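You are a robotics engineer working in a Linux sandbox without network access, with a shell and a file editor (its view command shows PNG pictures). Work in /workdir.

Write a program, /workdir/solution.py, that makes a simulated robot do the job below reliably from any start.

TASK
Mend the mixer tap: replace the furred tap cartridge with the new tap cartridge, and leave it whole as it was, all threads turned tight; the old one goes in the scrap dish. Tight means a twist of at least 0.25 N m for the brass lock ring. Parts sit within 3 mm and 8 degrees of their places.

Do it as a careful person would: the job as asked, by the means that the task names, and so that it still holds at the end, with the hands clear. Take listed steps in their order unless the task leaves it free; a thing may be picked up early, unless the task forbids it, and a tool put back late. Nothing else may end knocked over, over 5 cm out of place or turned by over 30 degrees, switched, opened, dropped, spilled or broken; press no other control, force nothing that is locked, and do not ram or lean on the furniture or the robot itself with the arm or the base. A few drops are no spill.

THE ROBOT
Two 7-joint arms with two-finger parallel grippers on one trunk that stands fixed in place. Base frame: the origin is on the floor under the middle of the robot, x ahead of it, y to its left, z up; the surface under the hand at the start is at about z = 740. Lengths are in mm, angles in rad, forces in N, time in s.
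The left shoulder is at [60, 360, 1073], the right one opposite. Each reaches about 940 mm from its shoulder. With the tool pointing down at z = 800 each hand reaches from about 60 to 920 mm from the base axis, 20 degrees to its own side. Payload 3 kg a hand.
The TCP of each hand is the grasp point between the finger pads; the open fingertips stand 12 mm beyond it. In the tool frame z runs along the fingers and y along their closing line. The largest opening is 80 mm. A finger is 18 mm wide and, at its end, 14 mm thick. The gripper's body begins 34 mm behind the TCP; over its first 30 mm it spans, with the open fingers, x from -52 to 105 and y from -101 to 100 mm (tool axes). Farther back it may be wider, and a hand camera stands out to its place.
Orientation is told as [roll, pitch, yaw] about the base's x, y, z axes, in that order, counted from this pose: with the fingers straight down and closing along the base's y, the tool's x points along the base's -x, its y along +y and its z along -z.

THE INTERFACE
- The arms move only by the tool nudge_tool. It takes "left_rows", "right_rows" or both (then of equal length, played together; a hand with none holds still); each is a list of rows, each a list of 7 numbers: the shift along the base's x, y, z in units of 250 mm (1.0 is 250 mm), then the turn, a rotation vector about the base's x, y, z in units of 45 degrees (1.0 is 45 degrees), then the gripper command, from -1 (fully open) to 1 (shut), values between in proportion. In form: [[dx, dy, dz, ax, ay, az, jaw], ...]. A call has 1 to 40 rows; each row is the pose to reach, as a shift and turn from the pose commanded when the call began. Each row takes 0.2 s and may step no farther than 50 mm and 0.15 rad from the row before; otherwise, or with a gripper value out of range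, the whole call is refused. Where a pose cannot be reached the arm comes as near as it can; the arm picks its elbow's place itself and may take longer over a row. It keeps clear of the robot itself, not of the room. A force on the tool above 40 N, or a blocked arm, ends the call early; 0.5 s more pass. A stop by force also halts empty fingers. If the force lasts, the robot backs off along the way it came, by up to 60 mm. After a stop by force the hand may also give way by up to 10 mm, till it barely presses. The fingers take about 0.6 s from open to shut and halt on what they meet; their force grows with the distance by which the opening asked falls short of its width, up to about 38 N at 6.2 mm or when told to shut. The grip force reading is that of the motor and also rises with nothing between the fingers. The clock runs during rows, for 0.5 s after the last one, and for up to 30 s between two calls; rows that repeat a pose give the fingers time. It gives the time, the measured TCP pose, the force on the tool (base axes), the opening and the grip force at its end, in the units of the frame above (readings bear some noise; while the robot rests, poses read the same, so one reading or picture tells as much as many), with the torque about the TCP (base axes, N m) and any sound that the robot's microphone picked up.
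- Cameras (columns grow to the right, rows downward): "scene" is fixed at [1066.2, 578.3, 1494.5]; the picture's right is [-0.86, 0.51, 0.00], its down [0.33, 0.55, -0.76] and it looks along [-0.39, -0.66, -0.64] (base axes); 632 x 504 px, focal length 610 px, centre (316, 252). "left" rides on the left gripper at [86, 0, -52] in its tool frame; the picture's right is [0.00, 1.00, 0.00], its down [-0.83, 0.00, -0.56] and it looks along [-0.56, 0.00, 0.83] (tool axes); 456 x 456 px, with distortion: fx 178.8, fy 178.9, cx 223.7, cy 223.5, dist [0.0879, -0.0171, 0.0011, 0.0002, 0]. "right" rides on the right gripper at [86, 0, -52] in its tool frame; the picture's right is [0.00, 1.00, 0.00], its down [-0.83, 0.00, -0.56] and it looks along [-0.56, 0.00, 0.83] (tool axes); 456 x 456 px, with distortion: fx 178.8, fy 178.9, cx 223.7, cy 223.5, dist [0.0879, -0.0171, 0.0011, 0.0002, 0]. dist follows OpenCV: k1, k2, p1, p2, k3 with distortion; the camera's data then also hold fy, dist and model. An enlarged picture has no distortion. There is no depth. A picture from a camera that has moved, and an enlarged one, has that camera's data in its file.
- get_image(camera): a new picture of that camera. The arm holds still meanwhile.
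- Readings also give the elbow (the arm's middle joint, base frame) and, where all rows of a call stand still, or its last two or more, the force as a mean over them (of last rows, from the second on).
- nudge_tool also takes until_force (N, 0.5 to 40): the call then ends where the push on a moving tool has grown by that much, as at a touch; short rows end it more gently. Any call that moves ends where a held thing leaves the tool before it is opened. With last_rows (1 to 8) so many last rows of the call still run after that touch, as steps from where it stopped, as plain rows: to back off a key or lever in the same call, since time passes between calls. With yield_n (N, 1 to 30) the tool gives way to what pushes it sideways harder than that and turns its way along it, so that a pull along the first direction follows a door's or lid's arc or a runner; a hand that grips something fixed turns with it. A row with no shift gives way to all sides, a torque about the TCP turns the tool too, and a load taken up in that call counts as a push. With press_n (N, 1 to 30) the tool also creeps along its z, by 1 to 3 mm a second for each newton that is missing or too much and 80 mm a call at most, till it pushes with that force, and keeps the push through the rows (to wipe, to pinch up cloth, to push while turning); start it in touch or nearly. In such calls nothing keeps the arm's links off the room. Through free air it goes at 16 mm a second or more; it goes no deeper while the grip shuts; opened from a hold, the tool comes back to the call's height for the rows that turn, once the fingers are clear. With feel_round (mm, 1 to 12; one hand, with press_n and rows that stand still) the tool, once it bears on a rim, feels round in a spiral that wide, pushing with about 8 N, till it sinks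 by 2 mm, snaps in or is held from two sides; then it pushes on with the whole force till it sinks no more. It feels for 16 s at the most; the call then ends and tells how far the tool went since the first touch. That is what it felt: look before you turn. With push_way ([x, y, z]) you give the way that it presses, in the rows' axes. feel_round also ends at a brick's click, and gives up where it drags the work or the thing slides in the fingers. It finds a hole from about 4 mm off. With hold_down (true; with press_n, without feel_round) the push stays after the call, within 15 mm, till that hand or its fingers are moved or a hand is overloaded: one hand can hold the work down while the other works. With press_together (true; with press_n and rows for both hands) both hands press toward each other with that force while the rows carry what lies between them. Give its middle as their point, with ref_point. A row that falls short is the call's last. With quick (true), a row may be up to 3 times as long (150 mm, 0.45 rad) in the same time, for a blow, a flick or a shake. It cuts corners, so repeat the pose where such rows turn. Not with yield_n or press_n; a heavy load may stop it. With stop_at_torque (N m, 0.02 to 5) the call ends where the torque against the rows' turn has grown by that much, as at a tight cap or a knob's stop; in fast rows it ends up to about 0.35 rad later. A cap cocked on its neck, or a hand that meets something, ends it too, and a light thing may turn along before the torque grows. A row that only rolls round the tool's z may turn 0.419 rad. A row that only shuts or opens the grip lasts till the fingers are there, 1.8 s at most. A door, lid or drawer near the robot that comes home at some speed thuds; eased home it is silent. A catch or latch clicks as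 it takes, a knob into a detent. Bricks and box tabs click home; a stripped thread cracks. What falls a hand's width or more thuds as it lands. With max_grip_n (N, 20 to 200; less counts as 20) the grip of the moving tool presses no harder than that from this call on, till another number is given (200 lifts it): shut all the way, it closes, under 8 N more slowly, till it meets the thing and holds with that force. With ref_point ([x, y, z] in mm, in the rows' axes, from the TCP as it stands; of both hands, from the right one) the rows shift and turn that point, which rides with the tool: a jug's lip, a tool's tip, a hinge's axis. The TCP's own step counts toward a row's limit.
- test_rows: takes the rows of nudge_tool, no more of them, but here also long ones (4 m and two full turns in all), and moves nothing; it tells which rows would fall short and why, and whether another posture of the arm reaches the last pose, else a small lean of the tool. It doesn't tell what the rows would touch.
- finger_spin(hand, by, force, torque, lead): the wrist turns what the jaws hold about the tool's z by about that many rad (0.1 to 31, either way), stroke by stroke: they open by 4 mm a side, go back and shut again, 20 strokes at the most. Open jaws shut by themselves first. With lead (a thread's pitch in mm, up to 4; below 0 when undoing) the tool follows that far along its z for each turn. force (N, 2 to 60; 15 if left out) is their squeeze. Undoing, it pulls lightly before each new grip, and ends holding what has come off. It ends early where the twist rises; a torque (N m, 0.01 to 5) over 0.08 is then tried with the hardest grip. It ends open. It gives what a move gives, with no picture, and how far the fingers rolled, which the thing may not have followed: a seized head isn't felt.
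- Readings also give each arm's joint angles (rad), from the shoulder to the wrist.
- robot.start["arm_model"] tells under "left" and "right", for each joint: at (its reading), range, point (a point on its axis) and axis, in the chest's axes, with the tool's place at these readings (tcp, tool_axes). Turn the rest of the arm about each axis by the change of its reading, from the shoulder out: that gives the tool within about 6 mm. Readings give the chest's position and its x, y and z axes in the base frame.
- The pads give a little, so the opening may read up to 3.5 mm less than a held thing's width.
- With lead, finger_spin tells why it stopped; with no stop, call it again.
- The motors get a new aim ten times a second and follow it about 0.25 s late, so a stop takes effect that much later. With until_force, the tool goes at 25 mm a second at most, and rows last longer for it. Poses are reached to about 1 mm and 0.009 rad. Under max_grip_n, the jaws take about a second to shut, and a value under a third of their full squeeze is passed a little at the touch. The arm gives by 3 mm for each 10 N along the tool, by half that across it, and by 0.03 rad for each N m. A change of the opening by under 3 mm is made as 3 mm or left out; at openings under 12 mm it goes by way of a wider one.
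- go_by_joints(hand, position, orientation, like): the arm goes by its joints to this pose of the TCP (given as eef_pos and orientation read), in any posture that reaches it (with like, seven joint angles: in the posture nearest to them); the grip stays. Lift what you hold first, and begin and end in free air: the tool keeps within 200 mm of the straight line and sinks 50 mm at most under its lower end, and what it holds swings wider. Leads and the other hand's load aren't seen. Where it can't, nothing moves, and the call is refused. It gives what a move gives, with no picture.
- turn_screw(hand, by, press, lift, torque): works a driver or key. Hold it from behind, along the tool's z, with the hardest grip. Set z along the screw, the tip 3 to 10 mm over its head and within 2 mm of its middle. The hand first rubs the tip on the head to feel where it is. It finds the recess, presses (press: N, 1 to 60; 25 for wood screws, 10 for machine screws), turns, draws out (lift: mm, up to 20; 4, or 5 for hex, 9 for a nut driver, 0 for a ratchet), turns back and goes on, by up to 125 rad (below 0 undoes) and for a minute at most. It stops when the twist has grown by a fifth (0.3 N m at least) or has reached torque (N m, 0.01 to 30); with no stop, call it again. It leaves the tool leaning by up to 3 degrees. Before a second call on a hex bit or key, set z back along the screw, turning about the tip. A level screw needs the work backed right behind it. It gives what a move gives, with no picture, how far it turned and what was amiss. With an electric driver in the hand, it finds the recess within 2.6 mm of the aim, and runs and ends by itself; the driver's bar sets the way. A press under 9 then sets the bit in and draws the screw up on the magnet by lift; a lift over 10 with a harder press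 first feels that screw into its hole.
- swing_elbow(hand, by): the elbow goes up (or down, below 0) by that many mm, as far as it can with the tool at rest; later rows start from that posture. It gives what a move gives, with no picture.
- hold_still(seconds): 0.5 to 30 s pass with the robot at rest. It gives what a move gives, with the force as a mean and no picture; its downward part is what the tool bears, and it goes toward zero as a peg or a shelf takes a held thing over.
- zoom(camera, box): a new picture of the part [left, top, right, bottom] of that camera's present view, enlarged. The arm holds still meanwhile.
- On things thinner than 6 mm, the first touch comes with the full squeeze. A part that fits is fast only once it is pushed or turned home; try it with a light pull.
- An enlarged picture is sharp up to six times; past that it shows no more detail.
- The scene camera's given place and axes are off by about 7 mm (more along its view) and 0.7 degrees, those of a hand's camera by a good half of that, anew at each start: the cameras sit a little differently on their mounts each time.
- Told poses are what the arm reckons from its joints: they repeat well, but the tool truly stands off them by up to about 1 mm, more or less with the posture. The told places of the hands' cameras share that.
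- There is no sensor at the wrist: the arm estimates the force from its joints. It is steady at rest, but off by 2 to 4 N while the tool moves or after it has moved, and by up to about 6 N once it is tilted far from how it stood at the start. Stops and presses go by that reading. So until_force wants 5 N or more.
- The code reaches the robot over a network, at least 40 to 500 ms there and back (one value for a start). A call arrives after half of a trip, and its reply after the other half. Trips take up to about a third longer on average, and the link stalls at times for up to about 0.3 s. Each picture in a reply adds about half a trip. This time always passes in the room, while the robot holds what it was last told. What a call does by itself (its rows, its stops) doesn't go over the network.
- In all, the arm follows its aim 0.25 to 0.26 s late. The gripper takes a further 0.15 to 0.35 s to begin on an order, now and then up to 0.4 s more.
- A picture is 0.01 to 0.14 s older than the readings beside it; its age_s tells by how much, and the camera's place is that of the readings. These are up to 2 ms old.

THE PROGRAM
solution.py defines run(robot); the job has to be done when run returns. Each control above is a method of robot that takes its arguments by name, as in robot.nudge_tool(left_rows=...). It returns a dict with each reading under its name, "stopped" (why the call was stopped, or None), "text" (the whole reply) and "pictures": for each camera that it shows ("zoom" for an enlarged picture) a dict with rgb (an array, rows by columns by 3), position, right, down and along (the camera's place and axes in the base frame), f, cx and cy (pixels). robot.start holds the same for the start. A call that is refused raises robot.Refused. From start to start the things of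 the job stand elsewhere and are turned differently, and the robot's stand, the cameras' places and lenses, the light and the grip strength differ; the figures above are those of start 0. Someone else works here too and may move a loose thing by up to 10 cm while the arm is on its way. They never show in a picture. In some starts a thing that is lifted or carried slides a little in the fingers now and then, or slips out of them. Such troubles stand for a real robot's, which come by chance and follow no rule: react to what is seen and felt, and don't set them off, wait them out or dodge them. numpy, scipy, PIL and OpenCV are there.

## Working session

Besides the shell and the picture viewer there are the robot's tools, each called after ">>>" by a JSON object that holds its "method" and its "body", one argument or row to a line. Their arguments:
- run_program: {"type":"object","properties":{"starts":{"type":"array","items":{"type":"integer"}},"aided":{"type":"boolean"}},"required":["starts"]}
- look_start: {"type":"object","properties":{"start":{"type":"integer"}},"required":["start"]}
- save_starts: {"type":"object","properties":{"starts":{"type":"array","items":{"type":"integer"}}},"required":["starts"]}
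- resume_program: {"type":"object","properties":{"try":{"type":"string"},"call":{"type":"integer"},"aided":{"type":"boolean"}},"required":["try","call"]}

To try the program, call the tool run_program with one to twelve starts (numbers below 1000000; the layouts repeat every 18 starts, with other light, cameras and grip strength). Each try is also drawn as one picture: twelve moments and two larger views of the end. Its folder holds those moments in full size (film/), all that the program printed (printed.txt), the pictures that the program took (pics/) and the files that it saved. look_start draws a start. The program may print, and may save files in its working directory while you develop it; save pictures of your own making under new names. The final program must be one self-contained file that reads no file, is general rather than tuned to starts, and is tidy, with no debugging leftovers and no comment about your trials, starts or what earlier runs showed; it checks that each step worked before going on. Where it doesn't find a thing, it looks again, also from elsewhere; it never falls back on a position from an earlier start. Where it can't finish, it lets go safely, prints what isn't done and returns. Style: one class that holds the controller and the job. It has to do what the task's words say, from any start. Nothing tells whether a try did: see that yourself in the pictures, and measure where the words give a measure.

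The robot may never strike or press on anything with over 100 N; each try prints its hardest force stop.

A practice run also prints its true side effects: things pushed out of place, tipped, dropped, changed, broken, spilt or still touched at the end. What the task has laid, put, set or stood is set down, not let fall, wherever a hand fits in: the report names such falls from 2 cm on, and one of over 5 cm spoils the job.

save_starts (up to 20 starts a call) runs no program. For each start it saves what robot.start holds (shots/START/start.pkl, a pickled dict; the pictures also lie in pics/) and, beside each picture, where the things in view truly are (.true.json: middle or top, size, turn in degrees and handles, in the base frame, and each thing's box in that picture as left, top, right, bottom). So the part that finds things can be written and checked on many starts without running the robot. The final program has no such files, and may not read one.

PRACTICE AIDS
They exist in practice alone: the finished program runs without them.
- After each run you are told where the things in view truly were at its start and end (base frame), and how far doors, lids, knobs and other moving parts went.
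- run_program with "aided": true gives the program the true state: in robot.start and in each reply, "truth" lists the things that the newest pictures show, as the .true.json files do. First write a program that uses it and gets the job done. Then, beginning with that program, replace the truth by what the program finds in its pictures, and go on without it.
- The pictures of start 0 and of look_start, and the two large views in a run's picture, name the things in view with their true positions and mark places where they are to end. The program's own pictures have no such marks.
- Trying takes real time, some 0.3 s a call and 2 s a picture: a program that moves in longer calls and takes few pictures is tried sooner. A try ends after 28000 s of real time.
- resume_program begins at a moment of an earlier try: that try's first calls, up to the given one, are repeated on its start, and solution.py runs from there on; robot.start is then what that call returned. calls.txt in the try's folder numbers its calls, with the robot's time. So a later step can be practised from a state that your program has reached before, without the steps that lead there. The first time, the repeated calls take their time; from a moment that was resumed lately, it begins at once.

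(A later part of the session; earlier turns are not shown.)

>>> {"method": "run_program", "body": {
  "starts": [520,501,508,503,511,517],
  "aided": true
}}

```text
start 520: the program ran to its end; ended at 1299 s after 712 calls; force stops 1, the hardest at 40 N; side effects: none; picture: runs/041_start520/film.png
truly, at the start (base frame, mm): new tap cartridge middle [608.0, -194.0, 752.0], turned 166.0 degrees; chrome dome middle [674.0, 90.0, 877.0], turned 90.0 degrees; tap lever middle [701.0, 90.0, 910.0], turned 90.0 degrees; mixer scrap top [639.0, 255.0, 756.0], turned 90.0 degrees; mixer tap leaflet middle [442.0, 52.0, 873.0], turned 87.0 degrees
truly, at the end (base frame, mm): new tap cartridge middle [675.0, 91.0, 880.0], turned 90.0 degrees; chrome dome middle [674.0, 91.0, 877.0], turned 90.0 degrees; tap lever middle [701.0, 91.0, 910.0], turned 90.0 degrees; furred tap cartridge middle [640.0, 252.0, 769.0], turned -90.0 degrees; mixer scrap top [640.0, 255.0, 756.0], turned 90.0 degrees; teal t-shirt middle [593.0, -378.0, 776.0], its own corners (two of the hem, then the upper outer ends) [[589.0, -299.0, 745.0], [597.0, -371.0, 745.0], [495.0, -427.0, 745.0], [670.0, -323.0, 745.0]], the middle of its top edge [570.0, -462.0, 749.0], 21% lying open; ironing tray middle [584.0, -375.0, 755.0], turned 180.0 degrees; scrap dish middle [640.0, 255.0, 763.0], turned 90.0 degrees
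DROP oldC 145|oldC slipped 146|oldC nogrip 163|oldC nogrip 180|fingers missed oldC 286|oldC nogrip 307|oldC nogrip 360|oldC nogrip 377|oldC nogrip 445|oldC nogrip 478|DROP newC 518|newC slipped 519|END w 61.4 534|newC could only be taken by its ends, and has been laid in open 544|The tap is mended.

time 1299.2 calls 712

start 501: the program ran to its end; ended at 587 s after 284 calls; force stops 0; side effects: none; picture: runs/041_start501/film.png
truly, at the start (base frame, mm): new tap cartridge middle [524.0, -205.0, 783.0], turned 44.0 degrees; chrome dome middle [624.0, -10.0, 877.0], turned 90.0 degrees; tap lever middle [651.0, -10.0, 910.0], turned 90.0 degrees; mixer scrap top [589.0, 155.0, 756.0], turned 90.0 degrees; mixer tap leaflet middle [394.0, -10.0, 873.0], turned 90.0 degrees; scrap dish middle [589.0, 155.0, 763.0], turned 90.0 degrees; teal t-shirt middle [543.0, -478.0, 776.0], its own corners (two of the hem, then the upper outer ends) [[539.0, -399.0, 745.0], [547.0, -471.0, 745.0], [445.0, -527.0, 745.0], [620.0, -423.0, 745.0]], the middle of its top edge [520.0, -562.0, 749.0], 21% lying open; mixer tap body middle [651.0, -10.0, 813.0], turned 90.0 degrees; ironing tray middle [534.0, -475.0, 755.0], turned 180.0 degrees
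truly, at the end (base frame, mm): new tap cartridge middle [623.0, -9.0, 880.0], turned -91.0 degrees; chrome dome middle [623.0, -9.0, 877.0], turned 90.0 degrees; tap lever middle [649.0, -9.0, 910.0], turned 89.0 degrees; furred tap cartridge middle [589.0, 156.0, 787.0], turned 90.0 degrees; mixer scrap top [589.0, 155.0, 756.0], turned 90.0 degrees; teal t-shirt middle [543.0, -478.0, 776.0], its own corners (two of the hem, then the upper outer ends) [[539.0, -399.0, 745.0], [547.0, -471.0, 745.0], [445.0, -527.0, 745.0], [620.0, -423.0, 745.0]], the middle of its top edge [520.0, -562.0, 749.0], 21% lying open; ironing tray middle [534.0, -475.0, 755.0], turned 180.0 degrees
The tap is mended.

time 586.8 calls 284

start 508: the program ran to its end; ended at 490 s after 285 calls; force stops 0; side effects: none; picture: runs/041_start508/film.png
truly, at the start (base frame, mm): new tap cartridge middle [675.0, -164.0, 783.0], turned 1.0 degrees; chrome dome middle [724.0, 40.0, 877.0], turned 90.0 degrees; tap lever middle [751.0, 40.0, 910.0], turned 90.0 degrees; mixer scrap top [689.0, 205.0, 756.0], turned 90.0 degrees; mixer tap leaflet middle [494.0, 40.0, 873.0], turned 90.0 degrees; scrap dish middle [689.0, 205.0, 763.0], turned 90.0 degrees; teal t-shirt middle [643.0, -428.0, 776.0], its own corners (two of the hem, then the upper outer ends) [[639.0, -349.0, 745.0], [647.0, -421.0, 745.0], [545.0, -477.0, 745.0], [720.0, -373.0, 745.0]], the middle of its top edge [620.0, -512.0, 749.0], 21% lying open; ironing tray middle [634.0, -425.0, 755.0], turned 180.0 degrees
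truly, at the end (base frame, mm): new tap cartridge middle [725.0, 40.0, 880.0], turned 89.0 degrees; chrome dome middle [725.0, 40.0, 877.0], turned 90.0 degrees; tap lever middle [752.0, 40.0, 910.0], turned 90.0 degrees; furred tap cartridge middle [689.0, 205.0, 787.0], turned 90.0 degrees; mixer scrap top [690.0, 205.0, 756.0], turned 90.0 degrees; teal t-shirt middle [643.0, -428.0, 776.0], its own corners (two of the hem, then the upper outer ends) [[639.0, -349.0, 745.0], [647.0, -421.0, 745.0], [545.0, -477.0, 745.0], [720.0, -373.0, 745.0]], the middle of its top edge [620.0, -512.0, 749.0], 21% lying open; ironing tray middle [634.0, -425.0, 755.0], turned 180.0 degrees
The tap is mended.

time 489.7 calls 285

start 503: the program ran to its end; ended at 694 s after 369 calls; force stops 0; side effects: none; picture: runs/041_start503/film.png
truly, at the start (base frame, mm): new tap cartridge middle [787.0, -139.0, 783.0], turned 71.0 degrees; chrome dome middle [774.0, 40.0, 877.0], turned 90.0 degrees; tap lever middle [801.0, 40.0, 910.0], turned 90.0 degrees; mixer scrap top [739.0, 205.0, 756.0], turned 90.0 degrees; mixer tap leaflet middle [539.0, 25.0, 873.0], turned 92.0 degrees; teal t-shirt middle [693.0, -428.0, 776.0], its own corners (two of the hem, then the upper outer ends) [[689.0, -349.0, 745.0], [697.0, -421.0, 745.0], [595.0, -477.0, 745.0], [770.0, -373.0, 745.0]], the middle of its top edge [670.0, -512.0, 749.0], 21% lying open; ironing tray middle [684.0, -425.0, 755.0], turned 180.0 degrees
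truly, at the end (base frame, mm): new tap cartridge middle [773.0, 41.0, 880.0], turned 89.0 degrees; chrome dome middle [773.0, 41.0, 877.0], turned 90.0 degrees; tap lever middle [800.0, 41.0, 910.0], turned 90.0 degrees; furred tap cartridge middle [739.0, 212.0, 769.0], turned -90.0 degrees; mixer scrap top [739.0, 207.0, 756.0], turned 91.0 degrees; teal t-shirt middle [693.0, -428.0, 776.0], its own corners (two of the hem, then the upper outer ends) [[689.0, -349.0, 745.0], [697.0, -421.0, 745.0], [595.0, -477.0, 745.0], [770.0, -373.0, 745.0]], the middle of its top edge [670.0, -512.0, 749.0], 21% lying open; ironing tray middle [684.0, -425.0, 755.0], turned 180.0 degrees
DROP oldC 142|oldC slipped 143|oldC nogrip 161|oldC nogrip 183|END w 61.7 198|oldC could only be taken by its ends, and has been laid in open 207|The tap is mended.

time 693.5 calls 369

start 511: the program ran to its end; ended at 572 s after 306 calls; force stops 0; side effects: mixer old was dropped, not set down; picture: runs/041_start511/film.png
truly, at the start (base frame, mm): new tap cartridge middle [648.0, -97.0, 783.0], turned -43.0 degrees; chrome dome middle [724.0, 90.0, 877.0], turned 90.0 degrees; tap lever middle [751.0, 90.0, 910.0], turned 90.0 degrees; mixer scrap top [689.0, 255.0, 756.0], turned 90.0 degrees; mixer tap leaflet middle [491.0, 83.0, 873.0], turned 87.0 degrees; teal t-shirt middle [643.0, -378.0, 776.0], its own corners (two of the hem, then the upper outer ends) [[639.0, -299.0, 745.0], [647.0, -371.0, 745.0], [545.0, -427.0, 745.0], [720.0, -323.0, 745.0]], the middle of its top edge [620.0, -462.0, 749.0], 21% lying open; ironing tray middle [634.0, -375.0, 755.0], turned 180.0 degrees; scrap dish middle [689.0, 255.0, 763.0], turned 90.0 degrees
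truly, at the end (base frame, mm): new tap cartridge middle [724.0, 90.0, 880.0], turned -90.0 degrees; chrome dome middle [724.0, 90.0, 877.0], turned 90.0 degrees; tap lever middle [751.0, 90.0, 910.0], turned 90.0 degrees; furred tap cartridge middle [689.0, 256.0, 787.0], turned 90.0 degrees; mixer scrap top [689.0, 255.0, 756.0], turned 90.0 degrees; teal t-shirt middle [643.0, -378.0, 776.0], its own corners (two of the hem, then the upper outer ends) [[639.0, -299.0, 745.0], [647.0, -371.0, 745.0], [545.0, -427.0, 745.0], [720.0, -323.0, 745.0]], the middle of its top edge [620.0, -462.0, 749.0], 21% lying open; ironing tray middle [634.0, -375.0, 755.0], turned 180.0 degrees
DROP oldC 142|oldC slipped 143|The tap is mended.

time 572.1 calls 306

start 517: the program ran to its end; ended at 511 s after 301 calls; force stops 0; side effects: none; picture: runs/041_start517/film.png
truly, at the start (base frame, mm): new tap cartridge middle [575.0, -132.0, 783.0], turned -152.0 degrees; chrome dome middle [674.0, -10.0, 877.0], turned 90.0 degrees; tap lever middle [701.0, -10.0, 910.0], turned 90.0 degrees; mixer scrap top [639.0, 155.0, 756.0], turned 90.0 degrees; teal t-shirt middle [593.0, -478.0, 776.0], its own corners (two of the hem, then the upper outer ends) [[589.0, -399.0, 745.0], [597.0, -471.0, 745.0], [495.0, -527.0, 745.0], [670.0, -423.0, 745.0]], the middle of its top edge [570.0, -562.0, 749.0], 21% lying open; mixer tap leaflet middle [440.0, 12.0, 873.0], turned 91.0 degrees; scrap dish middle [639.0, 155.0, 763.0], turned 90.0 degrees; ironing tray middle [584.0, -475.0, 755.0], turned 180.0 degrees
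truly, at the end (base frame, mm): new tap cartridge middle [674.0, -9.0, 880.0], turned 89.0 degrees; chrome dome middle [674.0, -10.0, 877.0], turned 90.0 degrees; tap lever middle [700.0, -10.0, 910.0], turned 90.0 degrees; furred tap cartridge middle [638.0, 155.0, 787.0], turned 90.0 degrees; mixer scrap top [639.0, 155.0, 756.0], turned 90.0 degrees; teal t-shirt middle [593.0, -478.0, 776.0], its own corners (two of the hem, then the upper outer ends) [[589.0, -399.0, 745.0], [597.0, -471.0, 745.0], [495.0, -527.0, 745.0], [670.0, -423.0, 745.0]], the middle of its top edge [570.0, -562.0, 749.0], 21% lying open; ironing tray middle [584.0, -475.0, 755.0], turned 180.0 degrees
The tap is mended.

time 510.7 calls 301
```

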